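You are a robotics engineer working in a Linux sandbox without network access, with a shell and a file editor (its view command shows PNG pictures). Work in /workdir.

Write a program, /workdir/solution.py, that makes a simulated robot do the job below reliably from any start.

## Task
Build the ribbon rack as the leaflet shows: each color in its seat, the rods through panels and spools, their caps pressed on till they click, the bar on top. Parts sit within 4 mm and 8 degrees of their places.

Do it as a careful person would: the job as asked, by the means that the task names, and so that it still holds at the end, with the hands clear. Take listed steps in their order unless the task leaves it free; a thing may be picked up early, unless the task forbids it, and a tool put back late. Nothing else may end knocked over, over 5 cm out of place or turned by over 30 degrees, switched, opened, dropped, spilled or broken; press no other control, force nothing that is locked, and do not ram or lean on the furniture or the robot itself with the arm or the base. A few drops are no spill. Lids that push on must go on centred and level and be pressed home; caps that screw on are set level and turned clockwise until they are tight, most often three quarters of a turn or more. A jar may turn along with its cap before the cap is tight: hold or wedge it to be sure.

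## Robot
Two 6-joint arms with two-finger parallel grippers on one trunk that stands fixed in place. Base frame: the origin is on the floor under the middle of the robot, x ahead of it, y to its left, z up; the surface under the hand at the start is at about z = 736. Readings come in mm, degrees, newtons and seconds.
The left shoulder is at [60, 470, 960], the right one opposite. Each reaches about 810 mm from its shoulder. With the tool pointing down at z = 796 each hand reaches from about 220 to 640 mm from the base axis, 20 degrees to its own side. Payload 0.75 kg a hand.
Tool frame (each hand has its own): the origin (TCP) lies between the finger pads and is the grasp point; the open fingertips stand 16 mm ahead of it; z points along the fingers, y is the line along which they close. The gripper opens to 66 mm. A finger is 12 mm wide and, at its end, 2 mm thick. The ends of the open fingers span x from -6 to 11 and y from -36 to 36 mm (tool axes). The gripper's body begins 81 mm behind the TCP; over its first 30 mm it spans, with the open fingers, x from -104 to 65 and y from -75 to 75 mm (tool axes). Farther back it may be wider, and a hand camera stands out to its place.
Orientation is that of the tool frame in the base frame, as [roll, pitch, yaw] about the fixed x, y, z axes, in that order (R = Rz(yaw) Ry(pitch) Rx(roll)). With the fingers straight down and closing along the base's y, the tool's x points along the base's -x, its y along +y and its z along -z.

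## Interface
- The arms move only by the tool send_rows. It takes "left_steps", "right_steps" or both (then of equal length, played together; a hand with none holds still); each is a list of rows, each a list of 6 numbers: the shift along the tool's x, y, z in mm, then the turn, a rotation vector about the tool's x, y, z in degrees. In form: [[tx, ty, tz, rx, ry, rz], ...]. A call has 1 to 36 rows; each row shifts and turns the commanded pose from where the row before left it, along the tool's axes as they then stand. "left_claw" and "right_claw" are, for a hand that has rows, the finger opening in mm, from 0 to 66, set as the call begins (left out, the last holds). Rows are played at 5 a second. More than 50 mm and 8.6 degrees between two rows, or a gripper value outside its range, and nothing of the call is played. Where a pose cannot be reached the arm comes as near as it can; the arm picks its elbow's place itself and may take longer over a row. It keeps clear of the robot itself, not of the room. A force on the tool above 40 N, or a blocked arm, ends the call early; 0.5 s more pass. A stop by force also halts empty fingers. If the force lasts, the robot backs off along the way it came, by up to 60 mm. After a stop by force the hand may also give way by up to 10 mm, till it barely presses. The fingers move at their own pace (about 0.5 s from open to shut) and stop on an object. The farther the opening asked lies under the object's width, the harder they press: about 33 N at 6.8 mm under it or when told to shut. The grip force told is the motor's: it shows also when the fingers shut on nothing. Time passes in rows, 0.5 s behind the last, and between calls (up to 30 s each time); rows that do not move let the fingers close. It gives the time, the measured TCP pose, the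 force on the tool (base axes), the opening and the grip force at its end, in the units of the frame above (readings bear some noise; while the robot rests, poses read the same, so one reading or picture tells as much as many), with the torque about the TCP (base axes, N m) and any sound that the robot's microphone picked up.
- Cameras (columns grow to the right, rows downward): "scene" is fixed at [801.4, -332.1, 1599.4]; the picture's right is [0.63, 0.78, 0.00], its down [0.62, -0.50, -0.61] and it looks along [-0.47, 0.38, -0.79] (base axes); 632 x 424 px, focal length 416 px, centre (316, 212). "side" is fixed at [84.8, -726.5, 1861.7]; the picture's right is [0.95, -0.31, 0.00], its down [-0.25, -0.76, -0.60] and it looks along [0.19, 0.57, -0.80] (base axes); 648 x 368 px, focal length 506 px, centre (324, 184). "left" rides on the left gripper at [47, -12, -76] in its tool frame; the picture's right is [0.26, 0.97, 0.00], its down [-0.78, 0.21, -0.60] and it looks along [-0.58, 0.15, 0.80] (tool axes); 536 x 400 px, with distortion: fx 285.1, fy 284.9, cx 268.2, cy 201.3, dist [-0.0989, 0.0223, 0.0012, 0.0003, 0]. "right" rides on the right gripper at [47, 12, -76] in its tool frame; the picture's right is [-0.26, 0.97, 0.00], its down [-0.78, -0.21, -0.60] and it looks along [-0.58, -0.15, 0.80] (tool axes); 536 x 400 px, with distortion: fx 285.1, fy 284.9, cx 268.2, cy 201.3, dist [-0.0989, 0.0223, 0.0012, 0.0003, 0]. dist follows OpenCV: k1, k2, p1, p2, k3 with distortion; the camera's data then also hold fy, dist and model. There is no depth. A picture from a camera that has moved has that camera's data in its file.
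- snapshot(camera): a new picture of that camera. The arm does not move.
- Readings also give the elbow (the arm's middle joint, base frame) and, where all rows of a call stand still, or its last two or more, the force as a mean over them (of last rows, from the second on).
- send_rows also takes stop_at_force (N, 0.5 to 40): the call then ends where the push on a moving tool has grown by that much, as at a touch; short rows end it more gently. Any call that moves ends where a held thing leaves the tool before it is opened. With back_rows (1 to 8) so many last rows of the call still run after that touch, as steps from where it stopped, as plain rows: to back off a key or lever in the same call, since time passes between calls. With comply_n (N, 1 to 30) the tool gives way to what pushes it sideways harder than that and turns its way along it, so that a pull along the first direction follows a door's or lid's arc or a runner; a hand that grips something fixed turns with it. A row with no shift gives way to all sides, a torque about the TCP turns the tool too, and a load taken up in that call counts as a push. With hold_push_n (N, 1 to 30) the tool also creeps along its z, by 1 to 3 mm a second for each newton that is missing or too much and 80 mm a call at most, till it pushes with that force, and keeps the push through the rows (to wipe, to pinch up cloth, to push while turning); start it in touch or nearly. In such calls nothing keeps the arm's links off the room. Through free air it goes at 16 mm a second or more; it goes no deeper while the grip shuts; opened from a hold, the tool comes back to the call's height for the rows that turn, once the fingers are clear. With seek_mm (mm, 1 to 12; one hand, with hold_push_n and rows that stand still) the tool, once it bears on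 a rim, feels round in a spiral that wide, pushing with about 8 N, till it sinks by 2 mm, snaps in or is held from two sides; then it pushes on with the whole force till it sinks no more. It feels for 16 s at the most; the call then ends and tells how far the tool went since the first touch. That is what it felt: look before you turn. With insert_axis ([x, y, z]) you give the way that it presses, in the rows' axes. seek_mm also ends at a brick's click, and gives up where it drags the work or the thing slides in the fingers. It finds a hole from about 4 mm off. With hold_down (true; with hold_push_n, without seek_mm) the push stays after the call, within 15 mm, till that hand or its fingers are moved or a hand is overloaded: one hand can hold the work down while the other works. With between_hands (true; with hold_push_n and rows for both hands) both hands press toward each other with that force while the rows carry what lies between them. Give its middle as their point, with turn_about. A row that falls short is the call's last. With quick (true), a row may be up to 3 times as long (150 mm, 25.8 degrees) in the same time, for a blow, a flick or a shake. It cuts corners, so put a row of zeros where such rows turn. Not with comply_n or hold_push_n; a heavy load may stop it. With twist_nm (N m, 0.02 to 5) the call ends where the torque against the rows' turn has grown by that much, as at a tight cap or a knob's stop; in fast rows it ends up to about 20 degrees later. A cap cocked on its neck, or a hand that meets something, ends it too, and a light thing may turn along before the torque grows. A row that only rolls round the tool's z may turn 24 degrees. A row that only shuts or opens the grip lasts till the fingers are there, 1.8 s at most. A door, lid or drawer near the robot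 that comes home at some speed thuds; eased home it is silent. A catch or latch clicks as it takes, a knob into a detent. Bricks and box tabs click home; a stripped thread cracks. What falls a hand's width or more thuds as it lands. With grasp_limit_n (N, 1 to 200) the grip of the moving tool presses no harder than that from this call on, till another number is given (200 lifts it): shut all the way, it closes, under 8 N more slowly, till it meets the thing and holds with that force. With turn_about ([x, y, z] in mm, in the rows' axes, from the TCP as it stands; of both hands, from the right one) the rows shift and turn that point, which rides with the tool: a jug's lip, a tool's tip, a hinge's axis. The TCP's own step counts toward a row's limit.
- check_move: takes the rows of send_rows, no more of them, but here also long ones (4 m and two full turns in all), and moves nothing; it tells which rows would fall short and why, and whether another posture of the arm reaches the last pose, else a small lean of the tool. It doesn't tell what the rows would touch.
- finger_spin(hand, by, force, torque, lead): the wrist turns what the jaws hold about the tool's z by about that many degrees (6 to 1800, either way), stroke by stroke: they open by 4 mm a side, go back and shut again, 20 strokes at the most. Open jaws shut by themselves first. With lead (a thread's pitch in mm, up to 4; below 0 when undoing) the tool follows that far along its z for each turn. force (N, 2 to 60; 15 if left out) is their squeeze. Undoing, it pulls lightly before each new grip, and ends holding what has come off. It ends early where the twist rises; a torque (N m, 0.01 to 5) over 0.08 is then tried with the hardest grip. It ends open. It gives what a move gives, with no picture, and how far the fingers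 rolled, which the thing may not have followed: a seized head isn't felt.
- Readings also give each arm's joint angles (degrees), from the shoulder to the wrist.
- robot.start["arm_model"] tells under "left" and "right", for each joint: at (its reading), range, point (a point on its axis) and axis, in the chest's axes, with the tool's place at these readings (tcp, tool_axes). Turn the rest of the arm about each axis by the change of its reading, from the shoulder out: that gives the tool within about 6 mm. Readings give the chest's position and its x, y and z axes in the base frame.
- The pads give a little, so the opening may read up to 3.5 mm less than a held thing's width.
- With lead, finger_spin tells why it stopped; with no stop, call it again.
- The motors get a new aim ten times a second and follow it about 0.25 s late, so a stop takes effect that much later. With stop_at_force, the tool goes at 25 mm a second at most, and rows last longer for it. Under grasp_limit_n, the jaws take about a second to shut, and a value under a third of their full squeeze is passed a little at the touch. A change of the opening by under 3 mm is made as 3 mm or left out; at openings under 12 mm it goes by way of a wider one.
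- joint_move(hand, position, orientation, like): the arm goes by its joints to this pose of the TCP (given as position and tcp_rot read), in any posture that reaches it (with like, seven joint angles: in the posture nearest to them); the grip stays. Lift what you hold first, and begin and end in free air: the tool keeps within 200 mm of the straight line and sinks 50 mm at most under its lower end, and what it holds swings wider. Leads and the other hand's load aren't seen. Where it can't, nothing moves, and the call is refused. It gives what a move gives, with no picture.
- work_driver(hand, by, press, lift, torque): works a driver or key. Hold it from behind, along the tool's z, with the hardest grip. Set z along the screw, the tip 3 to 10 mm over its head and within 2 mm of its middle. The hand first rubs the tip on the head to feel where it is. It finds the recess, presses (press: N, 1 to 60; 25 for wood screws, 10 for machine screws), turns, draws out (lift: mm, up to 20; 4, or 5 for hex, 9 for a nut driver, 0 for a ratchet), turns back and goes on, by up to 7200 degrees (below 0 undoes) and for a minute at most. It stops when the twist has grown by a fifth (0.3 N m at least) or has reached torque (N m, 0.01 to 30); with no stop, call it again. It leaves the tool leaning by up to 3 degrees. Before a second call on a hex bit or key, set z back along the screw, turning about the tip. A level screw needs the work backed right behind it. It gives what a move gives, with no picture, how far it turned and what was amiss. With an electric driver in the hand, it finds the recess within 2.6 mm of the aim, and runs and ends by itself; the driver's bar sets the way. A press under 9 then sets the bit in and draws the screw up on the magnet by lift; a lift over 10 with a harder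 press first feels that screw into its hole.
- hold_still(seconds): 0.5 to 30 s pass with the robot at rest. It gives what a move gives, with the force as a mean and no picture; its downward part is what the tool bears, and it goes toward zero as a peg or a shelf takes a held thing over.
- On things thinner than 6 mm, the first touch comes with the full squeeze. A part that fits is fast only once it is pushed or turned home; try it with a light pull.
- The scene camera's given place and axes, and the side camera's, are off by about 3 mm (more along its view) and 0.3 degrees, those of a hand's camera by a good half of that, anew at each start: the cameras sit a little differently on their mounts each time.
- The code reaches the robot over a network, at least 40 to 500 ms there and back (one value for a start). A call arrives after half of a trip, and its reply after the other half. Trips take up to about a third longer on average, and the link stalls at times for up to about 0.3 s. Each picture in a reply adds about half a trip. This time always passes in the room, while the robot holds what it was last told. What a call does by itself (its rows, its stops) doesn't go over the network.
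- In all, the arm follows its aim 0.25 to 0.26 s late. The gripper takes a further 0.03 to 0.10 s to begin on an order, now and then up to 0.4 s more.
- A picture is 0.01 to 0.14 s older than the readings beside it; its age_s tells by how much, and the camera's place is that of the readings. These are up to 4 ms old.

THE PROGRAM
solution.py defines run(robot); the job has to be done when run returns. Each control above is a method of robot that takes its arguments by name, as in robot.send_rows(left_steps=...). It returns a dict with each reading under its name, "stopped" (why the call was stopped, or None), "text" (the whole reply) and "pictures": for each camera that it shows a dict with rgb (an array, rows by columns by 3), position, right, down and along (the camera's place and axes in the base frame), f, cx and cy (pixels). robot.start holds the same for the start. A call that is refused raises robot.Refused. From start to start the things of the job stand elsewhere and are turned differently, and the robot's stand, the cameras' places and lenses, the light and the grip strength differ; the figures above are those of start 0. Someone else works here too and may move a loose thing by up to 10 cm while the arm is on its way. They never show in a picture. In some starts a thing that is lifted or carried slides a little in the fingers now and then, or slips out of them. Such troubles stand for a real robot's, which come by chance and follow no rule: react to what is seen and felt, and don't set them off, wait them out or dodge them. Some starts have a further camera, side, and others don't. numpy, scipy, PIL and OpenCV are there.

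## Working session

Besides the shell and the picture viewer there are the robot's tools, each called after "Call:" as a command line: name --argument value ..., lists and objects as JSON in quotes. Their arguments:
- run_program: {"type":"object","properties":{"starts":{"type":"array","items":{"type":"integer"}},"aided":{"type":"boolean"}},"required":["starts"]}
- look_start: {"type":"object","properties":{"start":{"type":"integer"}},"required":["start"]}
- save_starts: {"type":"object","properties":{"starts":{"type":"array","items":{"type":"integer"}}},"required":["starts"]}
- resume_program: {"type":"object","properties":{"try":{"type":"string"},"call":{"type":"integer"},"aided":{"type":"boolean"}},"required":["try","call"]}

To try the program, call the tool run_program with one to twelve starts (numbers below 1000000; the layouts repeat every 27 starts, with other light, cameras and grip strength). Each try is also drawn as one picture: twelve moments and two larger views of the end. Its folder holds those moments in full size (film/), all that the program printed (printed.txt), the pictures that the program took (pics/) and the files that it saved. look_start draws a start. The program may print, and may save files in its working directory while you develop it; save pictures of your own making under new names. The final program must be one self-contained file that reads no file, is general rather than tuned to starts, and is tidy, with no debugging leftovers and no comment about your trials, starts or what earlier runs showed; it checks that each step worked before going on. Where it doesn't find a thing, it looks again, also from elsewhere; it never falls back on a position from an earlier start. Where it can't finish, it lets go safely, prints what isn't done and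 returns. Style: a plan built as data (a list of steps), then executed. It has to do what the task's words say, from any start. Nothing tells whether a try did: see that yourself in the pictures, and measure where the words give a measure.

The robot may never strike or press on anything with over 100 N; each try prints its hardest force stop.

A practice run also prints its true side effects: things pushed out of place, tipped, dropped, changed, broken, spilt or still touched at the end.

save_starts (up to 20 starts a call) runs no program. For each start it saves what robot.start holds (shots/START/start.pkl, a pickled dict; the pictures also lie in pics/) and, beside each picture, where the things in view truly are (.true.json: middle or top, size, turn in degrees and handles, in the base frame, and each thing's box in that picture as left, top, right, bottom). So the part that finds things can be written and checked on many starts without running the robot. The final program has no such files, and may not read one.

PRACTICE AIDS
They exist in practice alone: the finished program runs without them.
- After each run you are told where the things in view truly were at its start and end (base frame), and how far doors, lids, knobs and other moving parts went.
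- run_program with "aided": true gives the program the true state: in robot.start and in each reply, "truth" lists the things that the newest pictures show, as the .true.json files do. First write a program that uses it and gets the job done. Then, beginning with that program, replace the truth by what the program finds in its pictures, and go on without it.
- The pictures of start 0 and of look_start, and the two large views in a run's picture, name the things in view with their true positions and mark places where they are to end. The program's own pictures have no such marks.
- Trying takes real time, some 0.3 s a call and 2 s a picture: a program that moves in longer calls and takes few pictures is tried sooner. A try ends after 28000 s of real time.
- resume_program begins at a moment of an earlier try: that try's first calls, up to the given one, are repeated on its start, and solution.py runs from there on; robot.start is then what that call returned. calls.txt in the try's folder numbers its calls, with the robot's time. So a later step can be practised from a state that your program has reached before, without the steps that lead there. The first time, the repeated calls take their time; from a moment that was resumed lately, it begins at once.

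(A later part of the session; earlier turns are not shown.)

```bash
cd /workdir && mkdir -p v && python3 - <<'E'
import pickle,cv2,numpy as np
def mont(ss,cam,name,cols=3):
    ims=[]
    for s in ss:
        st=pickle.load(open(f'shots/{s}/start.pkl','rb'))
        im=st['pictures'][cam]['rgb'][:,:,::-1].copy()
        cv2.putText(im,str(s),(5,25),0,0.9,(0,255,255),2)
        ims.append(im)
    rows=[np.hstack(ims[i:i+cols]) for i in range(0,len(ims),cols)]
    cv2.imwrite(name,np.vstack(rows))
mont(range(0,9),'scene','v/m0.png')
mont(range(9,18),'scene','v/m1.png')
mont(range(18,27),'scene','v/m2.png')
mont(range(0,9),'left','v/m3.png')
for s in range(40):
    st=pickle.load(open(f'shots/{s}/start.pkl','rb'))
    print(s,list(st['pictures']),st['left_position'],st['right_position'],st['left_tcp_rot'],st['pictures']['left']['cx'],st['pictures']['left']['dist'], st['pictures']['scene']['position'])
E
```

```text
0 ['scene', 'right', 'left', 'side'] [275.9, 88.3, 1069.2] [331.2, -119.3, 1009.0] [178.8, -0.7, 179.8] 268.2 [-0.0989  0.0223  0.0012  0.0003  0.    ] [ 801.4 -332.1 1599.4]
1 ['scene', 'right', 'left', 'side'] [339.9, 95.5, 996.9] [353.7, -221.6, 1053.5] [178.9, -0.8, 179.8] 268.2 [-0.0989  0.0223  0.0012  0.0003  0.    ] [ 535.8 -549.9 1563.3]
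2 ['scene', 'right', 'left', 'side'] [337.2, 107.0, 1009.4] [349.4, -228.7, 1042.5] [179.0, -0.7, 179.8] 268.2 [-0.0989  0.0223  0.0012  0.0003  0.    ] [ 301.3 -733.1 1401.2]
3 ['scene', 'right', 'left', 'side'] [322.8, 354.3, 1016.8] [285.9, 9.0, 990.0] [179.5, -1.0, 179.9] 268.2 [-0.0989  0.0223  0.0012  0.0003  0.    ] [ 824.7 -745.4 1500.4]
4 ['scene', 'right', 'left', 'side'] [348.2, 58.2, 1030.0] [348.3, -230.9, 1023.0] [178.9, -0.8, 179.7] 268.2 [-0.0989  0.0223  0.0012  0.0003  0.    ] [  386.6 -1041.2  1565.5]
5 ['scene', 'right', 'left', 'side'] [375.6, 182.2, 992.8] [274.5, -86.7, 1052.2] [179.1, -1.0, 179.8] 268.2 [-0.0989  0.0223  0.0012  0.0003  0.    ] [ 191.1 -601.2 1463.6]
6 ['scene', 'right', 'left', 'side'] [477.3, 321.4, 974.2] [279.8, -68.6, 1069.3] [179.6, -1.3, 179.9] 268.2 [-0.0989  0.0223  0.0012  0.0003  0.    ] [ 182.  -625.8 1363.1]
7 ['scene', 'right', 'left', 'side'] [330.1, 257.6, 1062.5] [284.6, -44.3, 1056.8] [179.3, -1.0, 179.9] 268.2 [-0.0989  0.0223  0.0012  0.0003  0.    ] [ 385.2 -845.9 1611.9]
8 ['scene', 'right', 'left', 'side'] [308.3, 174.8, 1075.7] [329.7, -125.3, 1041.8] [179.1, -0.8, 179.8] 268.2 [-0.0989  0.0223  0.0012  0.0003  0.    ] [ 334.3 -577.5 1589.2]
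9 ['scene', 'right', 'left', 'side'] [366.0, 200.5, 1021.9] [333.8, -115.0, 1038.7] [179.1, -1.0, 179.8] 268.2 [-0.0989  0.0223  0.0012  0.0003  0.    ] [   52.1 -1069.9  2105.3]
10 ['scene', 'right', 'left', 'side'] [334.4, 115.7, 1011.8] [342.2, -239.8, 1080.4] [179.0, -0.7, 179.8] 268.2 [-0.0989  0.0223  0.0012  0.0003  0.    ] [ -49.6 -635.6 1896.2]
11 ['scene', 'right', 'left', 'side'] [310.2, 170.6, 1083.7] [330.6, -122.0, 1012.8] [179.0, -0.8, 179.8] 268.2 [-0.0989  0.0223  0.0012  0.0003  0.    ] [ 222.3 -627.4 1475.9]
12 ['scene', 'right', 'left', 'side'] [395.5, 132.0, 965.3] [422.6, -305.7, 1033.5] [179.1, -1.0, 179.7] 268.2 [-0.0989  0.0223  0.0012  0.0003  0.    ] [ 821.  -697.2 1415.2]
13 ['scene', 'right', 'left', 'side'] [339.5, 97.7, 1024.7] [300.5, -187.3, 1093.7] [179.0, -0.8, 179.8] 268.2 [-0.0989  0.0223  0.0012  0.0003  0.    ] [ 811.5 -213.9 1667.1]
14 ['scene', 'right', 'left', 'side'] [378.5, 281.6, 1041.2] [284.6, -42.3, 1054.2] [179.4, -1.0, 180.0] 268.2 [-0.0989  0.0223  0.0012  0.0003  0.    ] [ 805.2 -294.3 1567.6]
15 ['scene', 'right', 'left', 'side'] [331.9, 121.9, 1016.3] [369.1, -194.2, 1022.1] [179.0, -0.9, 179.9] 268.2 [-0.0989  0.0223  0.0012  0.0003  0.    ] [ 541.9 -682.  1378.6]
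16 ['scene', 'right', 'left', 'side'] [322.9, 145.1, 1050.0] [326.2, -133.6, 984.6] [179.0, -0.9, 179.9] 268.2 [-0.0989  0.0223  0.0012  0.0003  0.    ] [ 346.1 -672.6 1474.1]
17 ['scene', 'right', 'left', 'side'] [380.8, 172.2, 992.7] [337.8, -101.0, 1030.2] [179.0, -1.0, 179.8] 268.2 [-0.0989  0.0223  0.0012  0.0003  0.    ] [ 804.7 -342.  1526.9]
18 ['scene', 'right', 'left', 'side'] [328.3, 129.9, 997.5] [320.4, -148.9, 1024.0] [178.9, -0.8, 179.8] 268.2 [-0.0989  0.0223  0.0012  0.0003  0.    ] [ 625.1 -473.3 1531.8]
19 ['scene', 'right', 'left', 'side'] [270.4, 104.3, 1058.3] [352.2, -224.2, 996.1] [178.8, -0.7, 179.8] 268.2 [-0.0989  0.0223  0.0012  0.0003  0.    ] [-254.3  433.9 1344.4]
20 ['scene', 'right', 'left', 'side'] [327.9, 132.5, 1040.1] [360.3, -211.6, 1030.7] [179.0, -0.9, 179.9] 268.2 [-0.0989  0.0223  0.0012  0.0003  0.    ] [ 773.7  404.  1654.2]
21 ['scene', 'right', 'left', 'side'] [338.0, 102.3, 1028.6] [316.6, -156.7, 1032.7] [178.9, -0.8, 179.8] 268.2 [-0.0989  0.0223  0.0012  0.0003  0.    ] [ 676.9  654.4 1526.4]
22 ['scene', 'right', 'left', 'side'] [332.7, 119.4, 1031.0] [380.8, -168.7, 960.9] [179.0, -0.8, 179.7] 268.2 [-0.0989  0.0223  0.0012  0.0003  0.    ] [ 230.7  630.3 1567.6]
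23 ['scene', 'right', 'left', 'side'] [345.9, 70.6, 981.3] [376.2, -243.8, 1033.1] [178.9, -0.8, 179.8] 268.2 [-0.0989  0.0223  0.0012  0.0003  0.    ] [ 117.9 -687.9 1928. ]
24 ['scene', 'right', 'left', 'side'] [417.1, 277.5, 1011.2] [340.6, -87.9, 974.9] [179.4, -1.1, 179.9] 268.2 [-0.0989  0.0223  0.0012  0.0003  0.    ] [ 912.6 -314.9 1490.4]
25 ['scene', 'right', 'left', 'side'] [337.6, 103.1, 1043.0] [364.0, -204.1, 1016.4] [179.0, -0.9, 179.8] 268.2 [-0.0989  0.0223  0.0012  0.0003  0.    ] [  106.5 -1379.7  1742.4]
26 ['scene', 'right', 'left', 'side'] [277.4, 82.4, 1058.7] [346.9, -234.0, 1052.3] [178.8, -0.7, 179.7] 268.2 [-0.0989  0.0223  0.0012  0.0003  0.    ] [ 704.1 -463.6 1662.6]
27 ['scene', 'right', 'left', 'side'] [288.4, 17.7, 1048.5] [382.0, -443.9, 1073.5] [178.7, -0.7, 179.6] 268.2 [-0.0989  0.0223  0.0012  0.0003  0.    ] [ 280.7 -868.9 1382.3]
28 ['scene', 'right', 'left', 'side'] [356.1, 409.3, 995.1] [282.1, 47.3, 949.2] [179.8, -1.1, 180.0] 268.2 [-0.0989  0.0223  0.0012  0.0003  0.    ] [ 357.1 -384.9 1818.5]
29 ['scene', 'right', 'left', 'side'] [340.0, 96.4, 974.4] [306.6, -176.4, 1073.2] [179.0, -0.8, 179.8] 268.2 [-0.0989  0.0223  0.0012  0.0003  0.    ] [  108.9 -1008.5  1558.2]
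30 ['scene', 'right', 'left', 'side'] [449.7, 304.6, 1004.7] [334.8, -109.1, 994.4] [179.5, -1.2, 179.8] 268.2 [-0.0989  0.0223  0.0012  0.0003  0.    ] [-104.2  421.5 1577.1]
31 ['scene', 'right', 'left', 'side'] [338.4, 102.2, 1035.7] [364.4, -204.0, 1045.7] [179.0, -0.8, 179.8] 268.2 [-0.0989  0.0223  0.0012  0.0003  0.    ] [ 361.9 -979.9 1654.3]
32 ['scene', 'right', 'left', 'side'] [320.1, 151.0, 1015.0] [318.4, -151.9, 1063.9] [178.9, -0.8, 179.8] 268.2 [-0.0989  0.0223  0.0012  0.0003  0.    ] [ 152.9 -635.1 1399.6]
33 ['scene', 'right', 'left', 'side'] [385.8, 276.1, 1009.0] [349.0, -40.3, 1027.6] [179.4, -1.1, 180.0] 268.2 [-0.0989  0.0223  0.0012  0.0003  0.    ] [ 738.9  488.7 1634.6]
34 ['scene', 'right', 'left', 'side'] [429.9, 348.1, 1068.0] [349.1, -33.7, 958.8] [179.6, -1.2, 180.0] 268.2 [-0.0989  0.0223  0.0012  0.0003  0.    ] [ 340.4 -341.4 1646. ]
35 ['scene', 'right', 'left', 'side'] [314.5, 162.5, 1033.2] [331.1, -119.9, 988.4] [179.0, -0.8, 179.9] 268.2 [-0.0989  0.0223  0.0012  0.0003  0.    ] [ 155.2 -498.4 1627.1]
36 ['scene', 'right', 'left', 'side'] [327.8, 131.2, 1017.6] [328.7, -129.7, 1014.7] [178.9, -0.9, 179.7] 268.2 [-0.0989  0.0223  0.0012  0.0003  0.    ] [ 306.5 -655.9 1477.3]
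37 ['scene', 'right', 'left', 'side'] [285.3, 51.0, 1070.6] [366.5, -199.0, 1006.6] [178.9, -0.6, 179.7] 268.2 [-0.0989  0.0223  0.0012  0.0003  0.    ] [  186.  -1058.2  1540.8]
38 ['scene', 'right', 'left', 'side'] [316.9, 156.9, 1030.6] [318.7, -152.4, 1049.4] [179.0, -0.8, 179.8] 268.2 [-0.0989  0.0223  0.0012  0.0003  0.    ] [ 953.  -688.8 1735.3]
39 ['scene', 'right', 'left', 'side'] [341.7, 89.3, 982.6] [373.1, -185.4, 994.6] [179.0, -0.8, 179.7] 268.2 [-0.0989  0.0223  0.0012  0.0003  0.    ] [ 138.8 -809.1 1387.2]
```

View /workdir/v/m0.png

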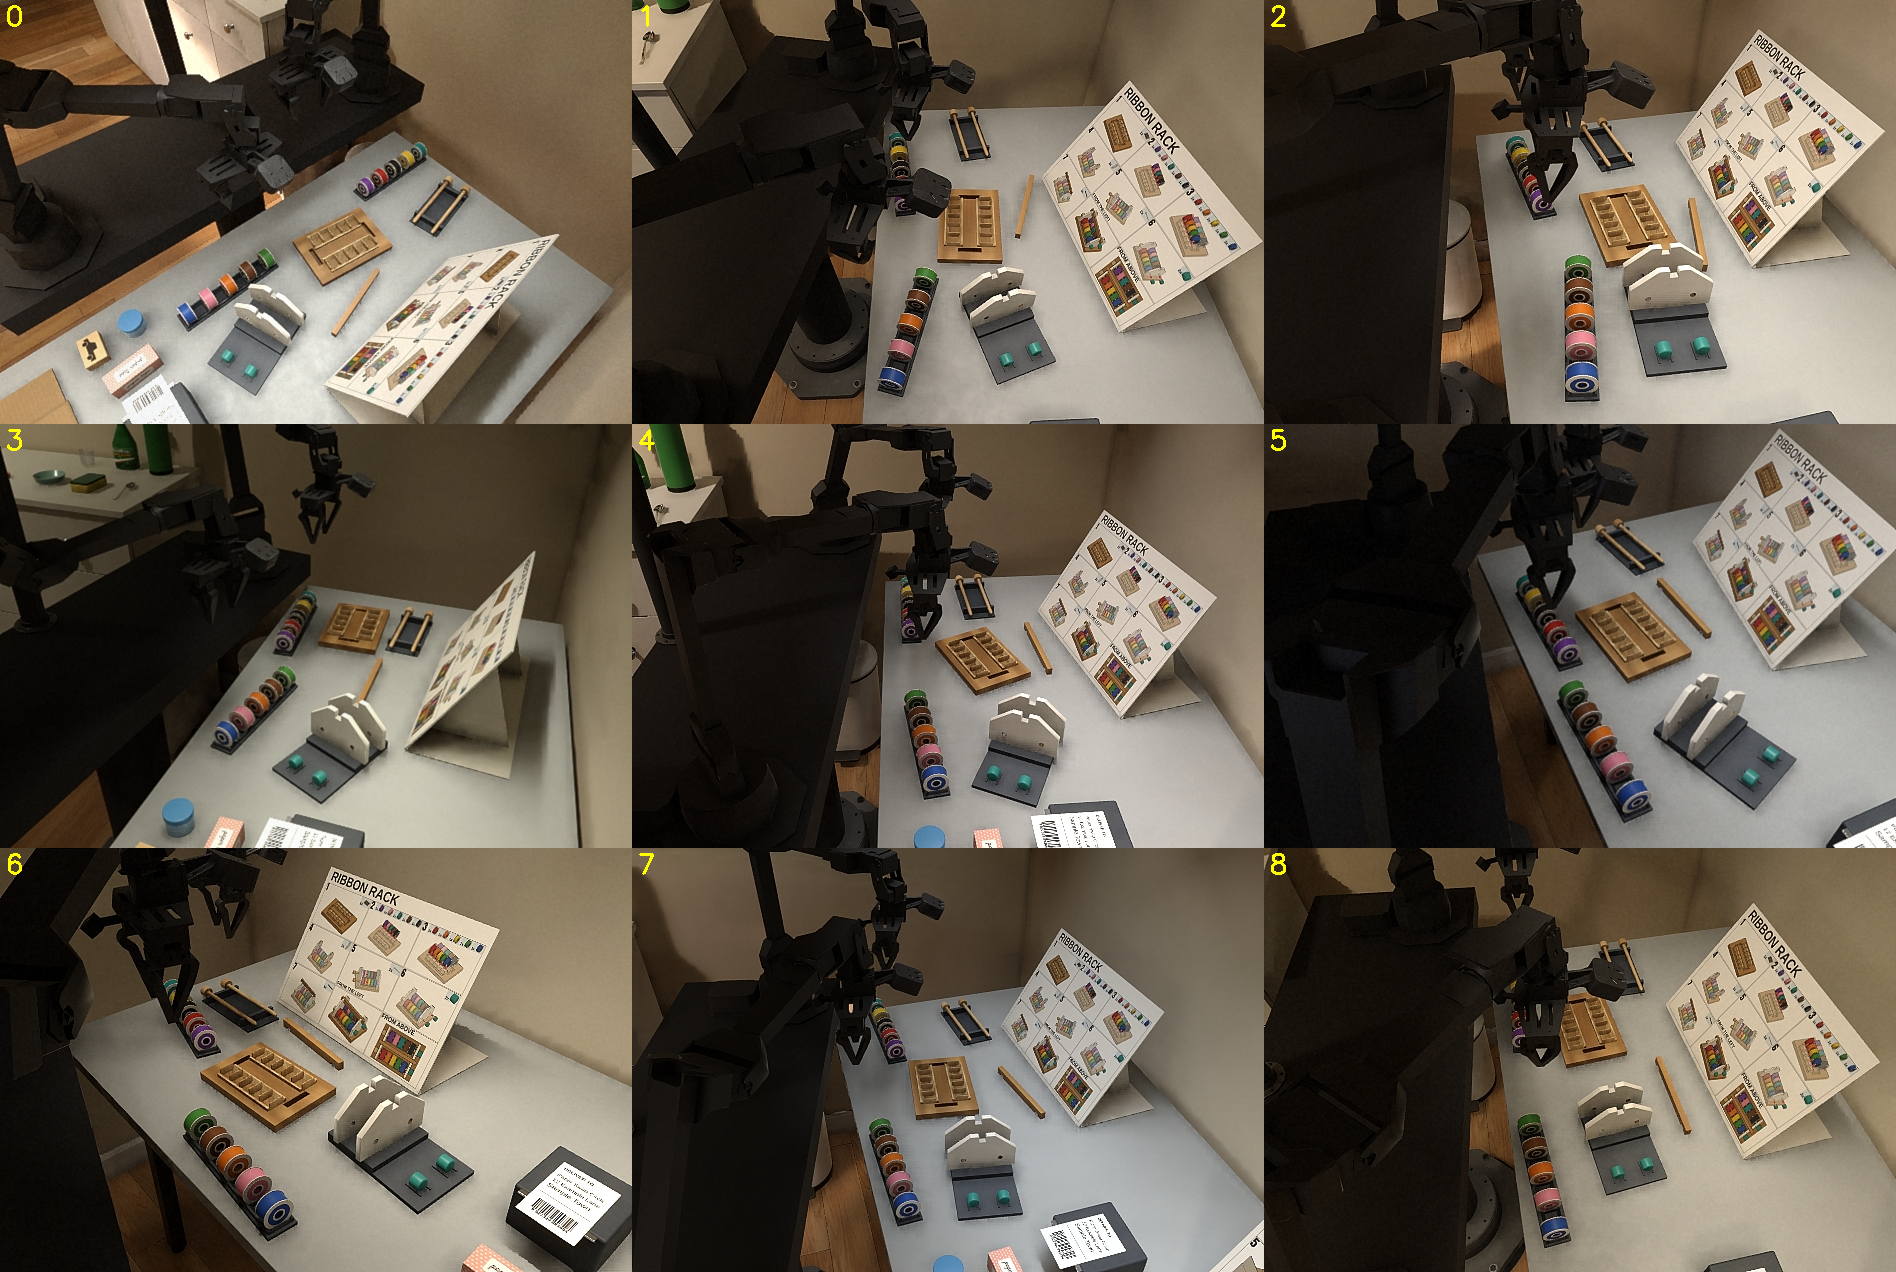

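View /workdir/v/m1.png

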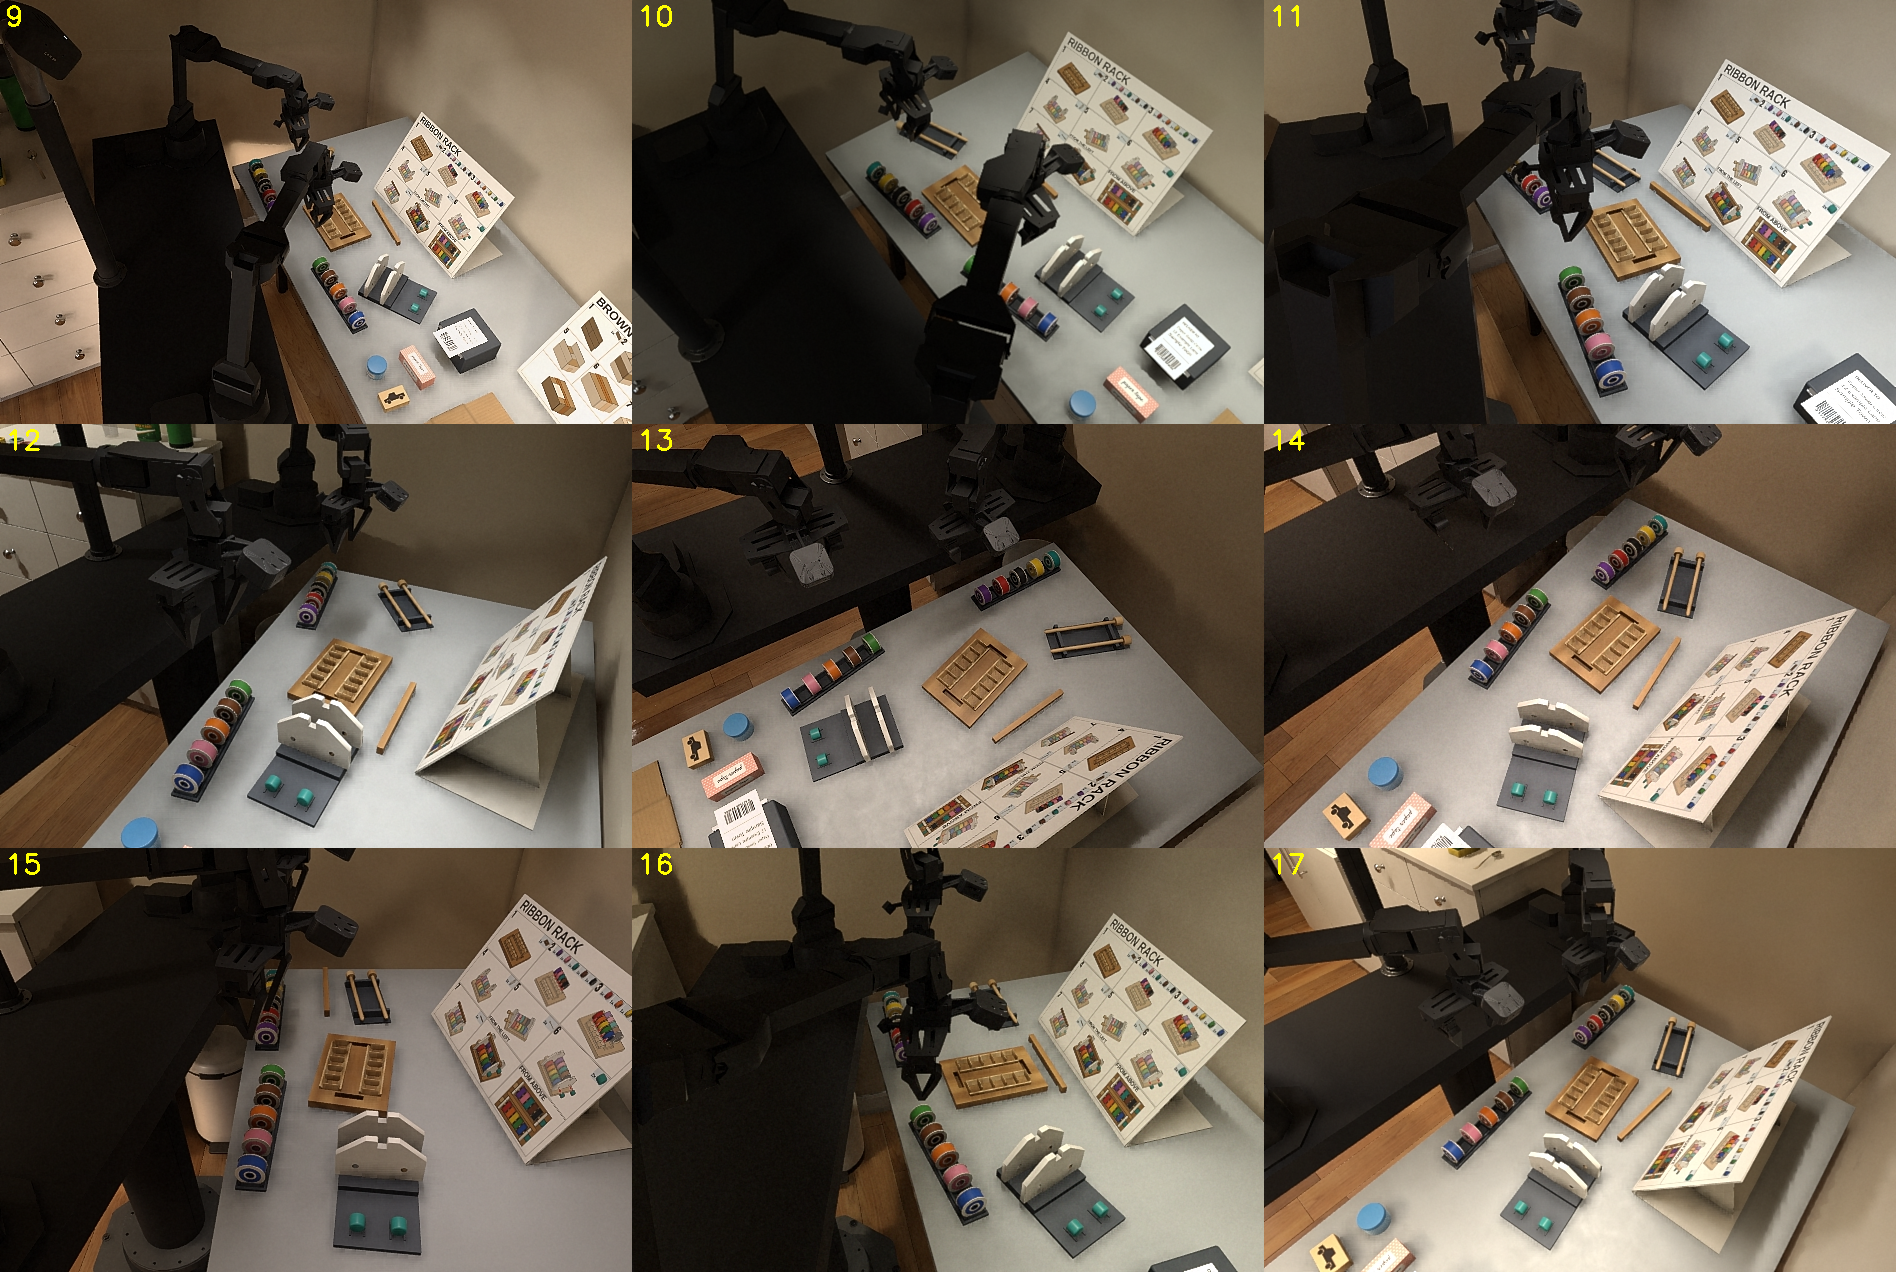

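View /workdir/v/m2.png

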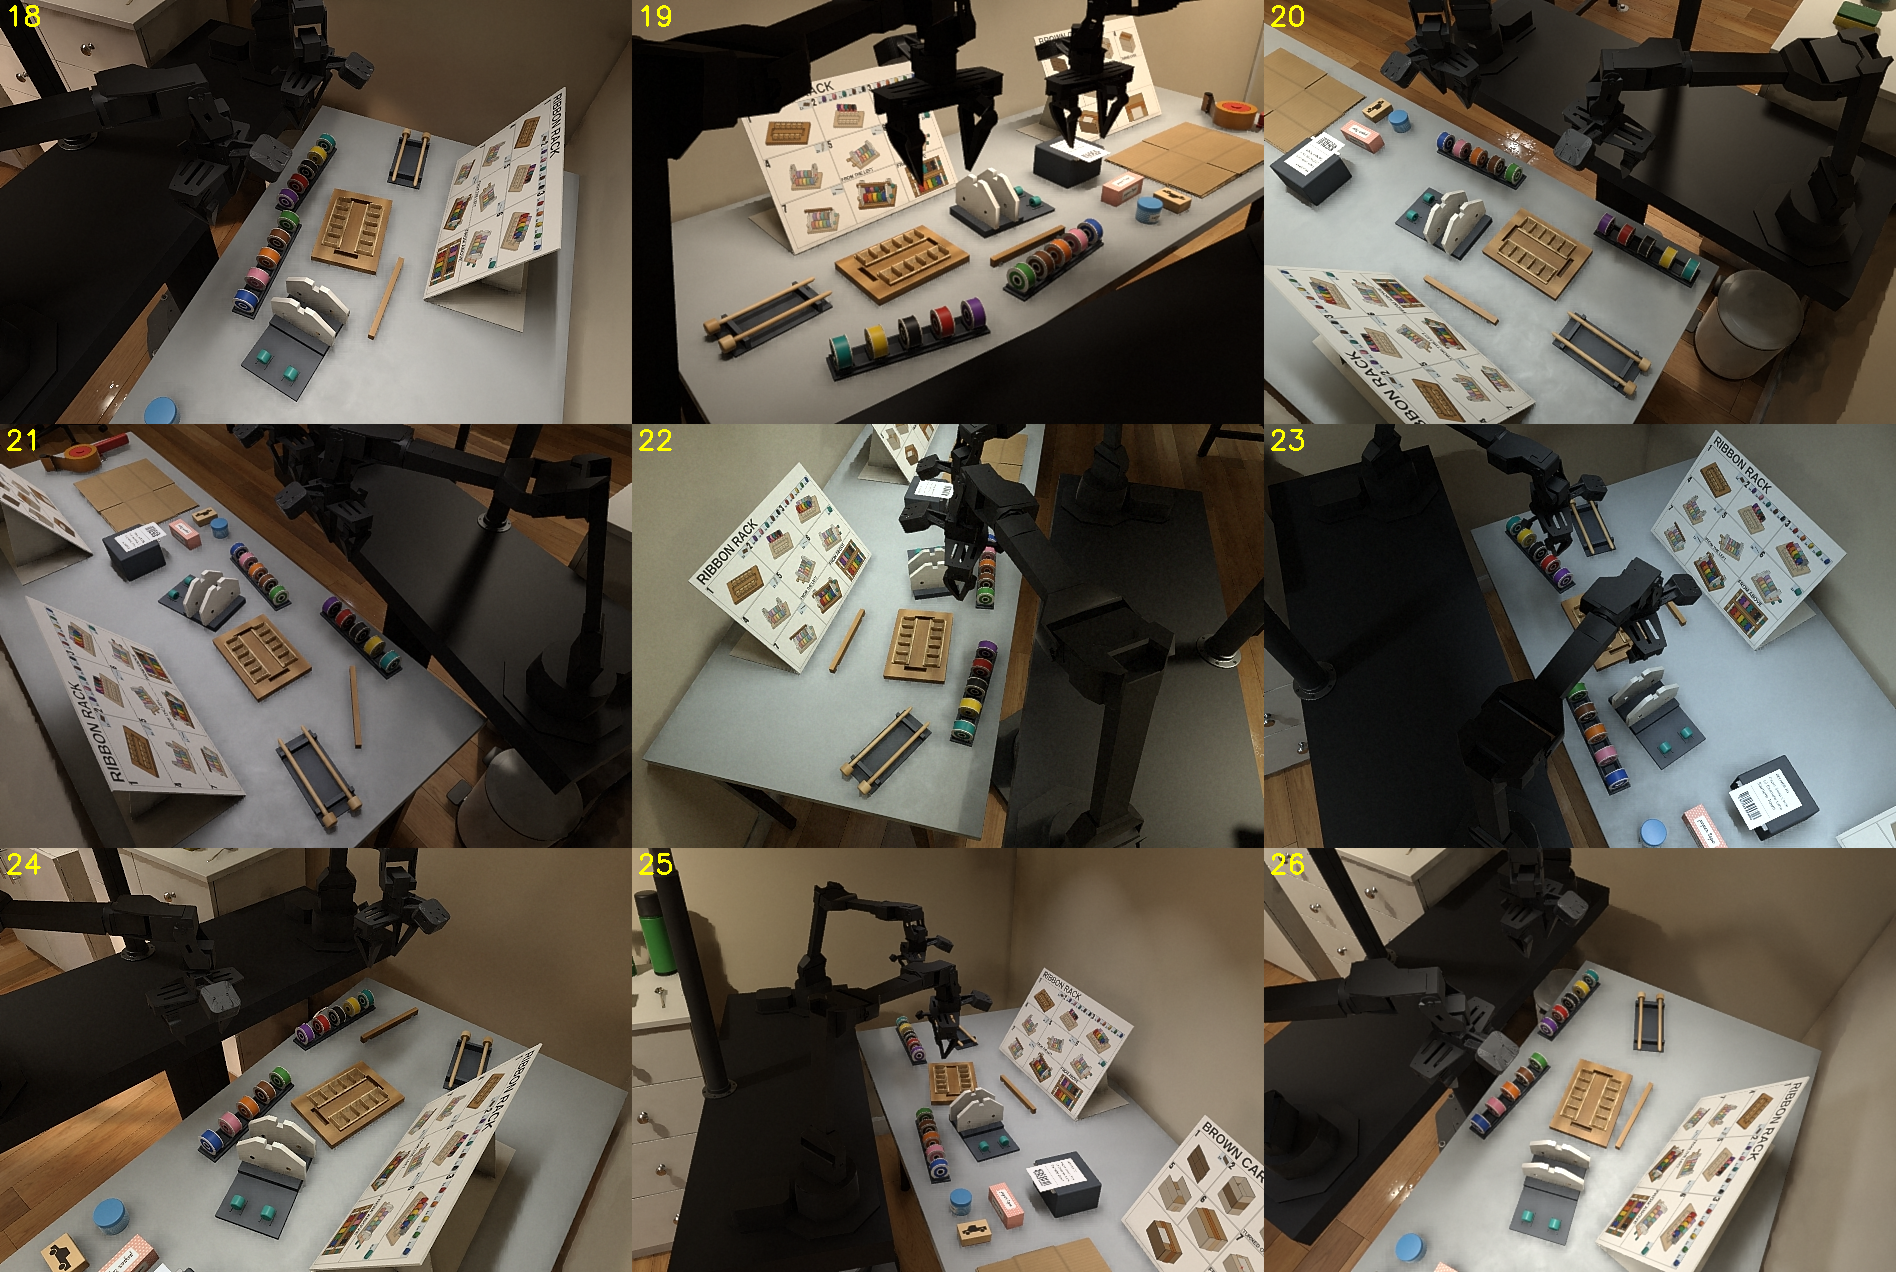

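```bash
cd /workdir && cat > solution.py <<'E'
import numpy as np, pickle, time, os
from scipy.spatial.transform import Rotation as Rot

def T_of(p, rpy):
    T=np.eye(4); T[:3,:3]=Rot.from_euler('xyz',rpy,degrees=True).as_matrix(); T[:3,3]=p; return T
def rows_between(A,B,mm=40,deg=7):
    rv=Rot.from_matrix(A[:3,:3].T@B[:3,:3]).as_rotvec()
    d=B[:3,3]-A[:3,3]
    n=int(max(1,np.ceil(np.linalg.norm(d)/mm),np.ceil(np.degrees(np.linalg.norm(rv))/deg)))
    rows=[];R=A[:3,:3]
    for i in range(n):
        rows.append([*map(float,R.T@d/n),*map(float,np.degrees(rv)/n)])
        R=R@Rot.from_rotvec(rv/n).as_matrix()
    return rows
def run(robot):
    print(os.getcwd(), [a for a in dir(robot) if not a.startswith('_')])
    s=robot.start
    print(s.get('truth'))
    log=[s]
    cmd={h:T_of(s[h+'_position'],s[h+'_tcp_rot']) for h in('left','right')}
    def go(h,p,rpy,**k):
        B=T_of(p,rpy)
        t=time.time()
        r=robot.send_rows(**{h+'_steps':rows_between(cmd[h],B)},**k)
        cmd[h]=B
        print(h,p,rpy,'->',r[h+'_position'],r[h+'_tcp_rot'],r['t'],r[h+'_ft_force'],r[h+'_joint angles'],list(r['pictures']),r['stopped'],time.time()-t)
        log.append(r)
        return r
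    def snap(c):
        t=time.time()
        r=robot.snapshot(camera=c); log.append(r); print('snap',r['t'] if 't' in r else None,list(r),time.time()-t); return r
    r=go('right',[330,-300,1000],[180,0,180]); print(r['text'])
    r=go('left',[420,100,1000],[180,0,180])
    r=go('left',[420,100,1000],[180,0,180])
    r=go('left',[420,100,1000],[180,0,180])
    r=snap('left'); print(r['text']); print(r.get('truth'))
    for p in ([560,-40,1000],[560,40,1000],[560,-120,1000],[590,-40,900],[590,60,900],[590,-140,900],[650,-40,1020],[650,-140,1020]):
        go('left',p,[180,10,170]); snap('left')
    r=robot.check_move(left_steps=[[0,0,100,0,0,0]]); print(r)
    pickle.dump(log,open('log.pkl','wb'))
E
```

```text
(no output)
```

Call:
run_program --starts '[0]' --aided true

```text
start 0: the program ran to its end; ended at 17 s after 22 calls; force stops 0; side effects: none; picture: runs/003_start0/film.png
truly, at the start (base frame, mm): oak rack base middle [413.0, 69.0, 751.0], turned -98.0 degrees; red ribbon spool middle [322.0, 280.0, 764.0], turned -179.0 degrees; orange ribbon spool middle [342.0, -208.0, 764.0], turned -178.0 degrees; yellow ribbon spool middle [321.0, 384.0, 764.0], turned -179.0 degrees; green ribbon spool middle [339.0, -104.0, 764.0], turned -178.0 degrees; blue ribbon spool middle [345.0, -312.0, 764.0], turned -178.0 degrees; purple ribbon spool middle [322.0, 228.0, 764.0], turned -179.0 degrees; pink ribbon spool middle [344.0, -260.0, 764.0], turned -178.0 degrees; teal ribbon spool middle [320.0, 436.0, 764.0], turned -179.0 degrees; brown ribbon spool middle [341.0, -156.0, 764.0], turned -178.0 degrees; black ribbon spool middle [321.0, 332.0, 764.0], turned -179.0 degrees; white end panel middle [454.0, -156.0, 788.0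], turned -70.0 degrees; white end panel middle [471.0, -203.0, 788.0], turned -70.0 degrees; wooden rod middle [460.0, 340.0, 755.0], turned -168.0 degrees; wooden rod middle [511.0, 351.0, 755.0], turned -168.0 degrees; oak tie bar middle [545.0, -4.0, 744.0], turned -74.0 degrees
truly, at the end (base frame, mm): oak rack base middle [413.0, 69.0, 751.0], turned -98.0 degrees; red ribbon spool middle [322.0, 280.0, 764.0], turned -179.0 degrees; orange ribbon spool middle [342.0, -208.0, 764.0], turned -178.0 degrees; yellow ribbon spool middle [321.0, 384.0, 764.0], turned -179.0 degrees; green ribbon spool middle [339.0, -104.0, 764.0], turned -178.0 degrees; blue ribbon spool middle [345.0, -312.0, 764.0], turned -178.0 degrees; purple ribbon spool middle [322.0, 228.0, 764.0], turned -179.0 degrees; pink ribbon spool middle [344.0, -260.0, 764.0], turned -178.0 degrees; teal ribbon spool middle [320.0, 436.0, 764.0], turned -179.0 degrees; brown ribbon spool middle [341.0, -156.0, 764.0], turned -178.0 degrees; black ribbon spool middle [321.0, 332.0, 764.0], turned -179.0 degrees; white end panel middle [454.0, -156.0, 788.0], turned -70.0 degrees; white end panel middle [471.0, -203.0, 788.0], turned -70.0 degrees; wooden rod middle [460.0, 340.0, 755.0], turned -168.0 degrees; wooden rod middle [511.0, 351.0, 755.0], turned -168.0 degrees; oak tie bar middle [545.0, -4.0, 744.0], turned -74.0 degrees
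es'] 0.39119458198547363
{'stopped': None, 'text': 'every row is in reach', 'every row is in reach': '', 'truth': [{'name': 'oak rack base', 'centre': [413.0, 69.0, 751.0], 'size': [200.0, 140.0, 32.0], 'yaw': -98.0, 'tilt': 0, 'foot_top_z': [735.0, 767.0]}, {'name': 'red ribbon spool', 'centre': [322.0, 280.0, 764.0], 'size': [46.0, 46.0, 22.0], 'yaw': -179.0, 'tilt': 90, 'foot_top_z': [741.0, 788.0]}, {'name': 'orange ribbon spool', 'centre': [342.0, -208.0, 764.0], 'size': [46.0, 46.0, 22.0], 'yaw': -178.0, 'tilt': 90, 'foot_top_z': [741.0, 788.0]}, {'name': 'yellow ribbon spool', 'centre': [321.0, 384.0, 764.0], 'size': [46.0, 46.0, 22.0], 'yaw': -179.0, 'tilt': 90, 'foot_top_z': [741.0, 788.0]}, {'name': 'green ribbon spool', 'centre': [339.0, -104.0, 764.0], 'size': [46.0, 46.0, 22.0], 'yaw': -178.0, 'tilt': 90, 'foot_top_z': [741.0, 788.0]}, {'name': 'blue ribbon spool', 'centre': [345.0, -312.0, 764.0], 'size': [46.0, 46.0, 22.0], 'yaw': -178.0, 'tilt': 90, 'foot_top_z': [741.0, 788.0]}, {'name': 'purple ribbon spool', 'centre': [322.0, 228.0, 764.0], 'size': [46.0, 46.0, 22.0], 'yaw': -179.0, 'tilt': 90, 'foot_top_z': [741.0, 788.0]}, {'name': 'pink ribbon spool', 'centre': [344.0, -260.0, 764.0], 'size': [46.0, 46.0, 22.0], 'yaw': -178.0, 'tilt': 90, 'foot_top_z': [741.0, 788.0]}, {'name': 'teal ribbon spool', 'centre': [320.0, 436.0, 764.0], 'size': [46.0, 46.0, 22.0], 'yaw': -179.0, 'tilt': 90, 'foot_top_z': [741.0, 788.0]}, {'name': 'brown ribbon spool', 'centre': [341.0, -156.0, 764.0], 'size': [46.0, 46.0, 22.0], 'yaw': -178.0, 'tilt': 90, 'foot_top_z': [741.0, 788.0]}, {'name': 'black ribbon spool', 'centre': [321.0, 332.0, 764.0], 'size': [46.0, 46.0, 22.0], 'yaw': -179.0, 'tilt': 90, 'foot_top_z': [741.0, 788.0]}, {'name': 'white end panel', 'centre': [454.0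, -156.0, 788.0], 'size': [10.0, 132.0, 96.0], 'yaw': -70.0, 'tilt': 0, 'foot_top_z': [740.0, 835.0]}, {'name': 'white end panel', 'centre': [471.0, -203.0, 788.0], 'size': [10.0, 132.0, 96.0], 'yaw': -70.0, 'tilt': 0, 'foot_top_z': [740.0, 835.0]}, {'name': 'wooden rod', 'centre': [460.0, 340.0, 755.0], 'size': [22.0, 22.0, 190.0], 'yaw': -168.0, 'tilt': 90, 'foot_top_z': [743.0, 768.0]}, {'name': 'wooden rod', 'centre': [511.0, 351.0, 755.0], 'size': [22.0, 22.0, 190.0], 'yaw': -168.0, 'tilt': 90, 'foot_top_z': [743.0, 768.0]}, {'name': 'oak tie bar', 'centre': [545.0, -4.0, 744.0], 'size': [188.0, 12.0, 18.0], 'yaw': -74.0, 'tilt': 0, 'foot_top_z': [735.0, 753.0]}], 'pictures': {}}
```

```bash
cd /workdir && ls -R runs/003_start0 | head -80; cut -c1-600 runs/003_start0/printed.txt; cat runs/003_start0/calls.txt | cut -c1-200
```

```text
runs/003_start0:
calls.txt
film
film.png
log.pkl
pics
printed.txt
solution.py

runs/003_start0/film:
00_0s.png
01_0s.png
02_6s.png
03_6s.png
04_6s.png
05_6s.png
06_12s.png
07_12s.png
08_12s.png
09_12s.png
10_17s.png
11_17s.png

runs/003_start0/pics:
000_left.json
000_left.png
000_right.json
000_right.png
000_scene.json
000_scene.png
000_side.json
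000_side.png
005_left.json
005_left.png
008_left.json
008_left.png
010_left.json
010_left.png
012_left.json
012_left.png
014_left.json
014_left.png
017_left.json
017_left.png
019_left.json
019_left.png
021_left.json
021_left.png
023_left.json
023_left.png
/workdir/runs/003_start0 ['Refused', 'start']
[{'name': 'oak rack base', 'centre': [413.0, 69.0, 751.0], 'size': [200.0, 140.0, 32.0], 'yaw': -98.0, 'tilt': 0, 'foot_top_z': [735.0, 767.0]}, {'name': 'red ribbon spool', 'centre': [322.0, 280.0, 764.0], 'size': [46.0, 46.0, 22.0], 'yaw': -179.0, 'tilt': 90, 'foot_top_z': [741.0, 788.0]}, {'name': 'orange ribbon spool', 'centre': [342.0, -208.0, 764.0], 'size': [46.0, 46.0, 22.0], 'yaw': -178.0, 'tilt': 90, 'foot_top_z': [741.0, 788.0]}, {'name': 'yellow ribbon spool', 'centre': [321.0, 384.0, 764.0], 'size': [46.0, 46.0, 22.0], 'yaw': -179.0, 'tilt': 90, 'foot_top_z': [741.0, 788.0]}, {'na
right [330, -300, 1000] [180, 0, 180] -> [329.1, -298.4, 1002.1] [179.7, 0.0, 179.9] 1.6 [5.2, 3.8, 2.5] [32.3, -6.5, 0.0, 108.6, 0.3, 77.8, 32.4] [] None 1.1158630847930908
t: 1.6
left_position: [276.1, 87.4, 1069.2]
left_tcp_rot: [179.1, -0.6, 179.8]
left_ft_force: [3.0, -4.9, 2.8]
left_wrist_torque: [0.03, 0.08, -0.01]
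left_gripper_width: 65.9
left_grip_force: 0.1
left_joint angles: [60.5, 17.3, 0.0, 65.1, 0.1, 98.8, 60.3]
left_elbow: [132.0, 343.1, 1229.0]
right_position: [329.1, -298.4, 1002.1]
right_tcp_rot: [179.7, 0.0, 179.9]
right_ft_force: [5.2, 3.8, 2.5]
right_wrist_torque: [-0.04, 0.06, -0.07]
right_gripper_width: 65.9
right_grip_force: 0.1
right_joint angles: [32.3, -6.5, 0.0, 108.6, 0.3, 77.8, 32.4]
right_elbow: [81.1, -456.2, 1265.1]
right joints allow a turn about the tool's z of: [140.0, -200.0]
chest position: [-0.1, -0.0, 959.8]
chest axes: [[1.0, 0.0, 0.0], [0.0, 1.0, 0.0], [0.0, 0.0, 1.0]]
left [420, 100, 1000] [180, 0, 180] -> [415.3, 103.6, 1000.2] [179.9, -0.4, -179.8] 3.2 [-8.0, 8.2, -3.4] [45.8, 32.8, 0.0, 53.3, 0.3, 94.3, 46.0] [] None 1.0643720626831055
left [420, 100, 1000] [180, 0, 180] -> [416.0, 102.5, 1000.1] [-179.9, -0.3, -179.9] 4.0 [-8.8, 9.4, -3.9] [45.8, 32.9, 0.0, 53.2, 0.3, 94.1, 45.9] [] None 0.498079776763916
left [420, 100, 1000] [180, 0, 180] -> [416.0, 102.5, 1000.1] [-179.9, -0.3, -179.9] 4.8 [-8.4, 8.8, -4.1] [45.8, 32.9, 0.0, 53.2, 0.3, 94.1, 45.9] [] None 0.5404355525970459
snap None ['stopped', 'text', 'taken', 'truth', 'pictures'] 0.5236506462097168
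taken
[{'name': 'oak rack base', 'centre': [413.0, 69.0, 751.0], 'size': [200.0, 140.0, 32.0], 'yaw': -98.0, 'tilt': 0, 'foot_top_z': [735.0, 767.0]}, {'name': 'red ribbon spool', 'centre': [322.0, 280.0, 764.0], 'size': [46.0, 46.0, 22.0], 'yaw': -179.0, 'tilt': 90, 'foot_top_z': [741.0, 788.0]}, {'name': 'orange ribbon spool', 'centre': [342.0, -208.0, 764.0], 'size': [46.0, 46.0, 22.0], 'yaw': -178.0, 'tilt': 90, 'foot_top_z': [741.0, 788.0]}, {'name': 'yellow ribbon spool', 'centre': [321.0, 384.0, 764.0], 'size': [46.0, 46.0, 22.0], 'yaw': -179.0, 'tilt': 90, 'foot_top_z': [741.0, 788.0]}, {'na
left [560, -40, 1000] [180, 10, 170] -> [454.8, 68.7, 1003.5] [-179.1, 2.4, 178.4] 6.2 [-1.5, 2.0, 1.6] [45.8, 53.3, 0.0, 14.9, -1.1, 109.4, 43.8] [] None 0.9080150127410889
snap None ['stopped', 'text', 'taken', 'truth', 'pictures'] 0.5693624019622803
left [560, 40, 1000] [180, 10, 170] -> [444.3, 142.5, 992.8] [-179.9, 1.6, 178.1] 7.6 [8.8, -8.0, 2.0] [40.8, 29.7, 0.0, 60.0, -0.9, 89.0, 38.8] [] None 0.8504784107208252
snap None ['stopped', 'text', 'taken', 'truth', 'pictures'] 0.4355356693267822
left [560, -120, 1000] [180, 10, 170] -> [453.6, 67.9, 1001.6] [-179.3, 2.3, 177.5] 9.0 [-5.2, 5.6, -0.8] [46.0, 53.2, 0.0, 15.6, -1.1, 109.1, 43.1] [] None 0.8502631187438965
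snap None ['stopped', 'text', 'taken', 'truth', 'pictures'] 0.42336535453796387
left [590, -40, 900] [180, 10, 170] -> [456.8, 151.6, 892.2] [180.0, 1.4, 178.0] 10.8 [8.7, -6.6, -1.6] [39.1, 33.9, 0.0, 72.3, -0.8, 72.7, 37.2] [] None 1.043785572052002
snap None ['stopped', 'text', 'taken', 'truth', 'pictures'] 0.4698610305786133
left [590, 60, 900] [180, 10, 170] -> [442.8, 248.3, 895.6] [-179.5, 1.5, 177.9] 12.1 [7.6, -4.5, -1.8] [30.2, 21.1, 0.0, 93.2, -0.3, 64.2, 28.3] [] None 0.8863308429718018
snap None ['stopped', 'text', 'taken', 'truth', 'pictures'] 0.48518919944763184
left [590, -140, 900] [180, 10, 170] -> [467.3, 56.0, 895.5] [-179.6, 1.8, 177.3] 13.9 [-9.6, 10.6, -2.2] [45.8, 52.9, 0.0, 36.7, -0.9, 88.8, 43.1] [] None 1.1467492580413818
snap None ['stopped', 'text', 'taken', 'truth', 'pictures'] 0.42601799964904785
left [650, -40, 1020] [180, 10, 170] -> [528.3, 156.2, 1000.1] [-179.3, 2.1, 178.2] 15.6 [-5.2, 3.0, -0.4] [34.0, 53.6, 0.0, 14.9, -0.6, 109.3, 31.9] [] None 1.0939993858337402
snap None ['stopped', 'text', 'taken', 'truth', 'pictures'] 0.47277140617370605
left [650, -140, 1020] [180, 10, 170] -> [527.7, 156.5, 998.9] [-179.4, 1.9, 178.1] 16.6 [-4.0, 2.8, 0.6] [34.0, 53.8, 0.0, 14.7, -0.5, 109.6, 31.9] [] None 0.5489993095397949
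snap None ['stopped', 'text', 'taken', 'truth', 'pictures'] 0.39119458198547363
{'stopped': None, 'text': 'every row is in reach', 'every row is in reach': '', 'truth': [{'name': 'oak rack base', 'centre': [413.0, 69.0, 751.0], 'size': [200.0, 140.0, 32.0], 'yaw': -98.0, 'tilt': 0, 'foot_top_z': [735.0, 767.0]}, {'name': 'red ribbon spool', 'centre': [322.0, 280.0, 764.0], 'size': [46.0, 46.0, 22.0], 'yaw': -179.0, 'tilt': 90, 'foot_top_z': [741.0, 788.0]}, {'name': 'orange ribbon spool', 'centre': [342.0, -208.0, 764.0], 'size': [46.0, 46.0, 22.0], 'yaw': -178.0, 'tilt': 90, 'foot_top_z': [741.0, 788.0]}, {'name': 'yellow ribbon spool', 'centre': [321.0, 384.0, 764.0], '
1 1.6 s send_rows
2 3.2 s send_rows
3 4.0 s send_rows
4 4.8 s send_rows
5 4.9 s snapshot
6 6.2 s send_rows
7 6.3 s snapshot
8 7.6 s send_rows
9 7.7 s snapshot
10 9.0 s send_rows
11 9.1 s snapshot
12 10.8 s send_rows
13 10.9 s snapshot
14 12.1 s send_rows
15 12.2 s snapshot
16 13.9 s send_rows
17 14.0 s snapshot
18 15.6 s send_rows
19 15.7 s snapshot
20 16.6 s send_rows
21 16.6 s snapshot
22 16.8 s check_move
```

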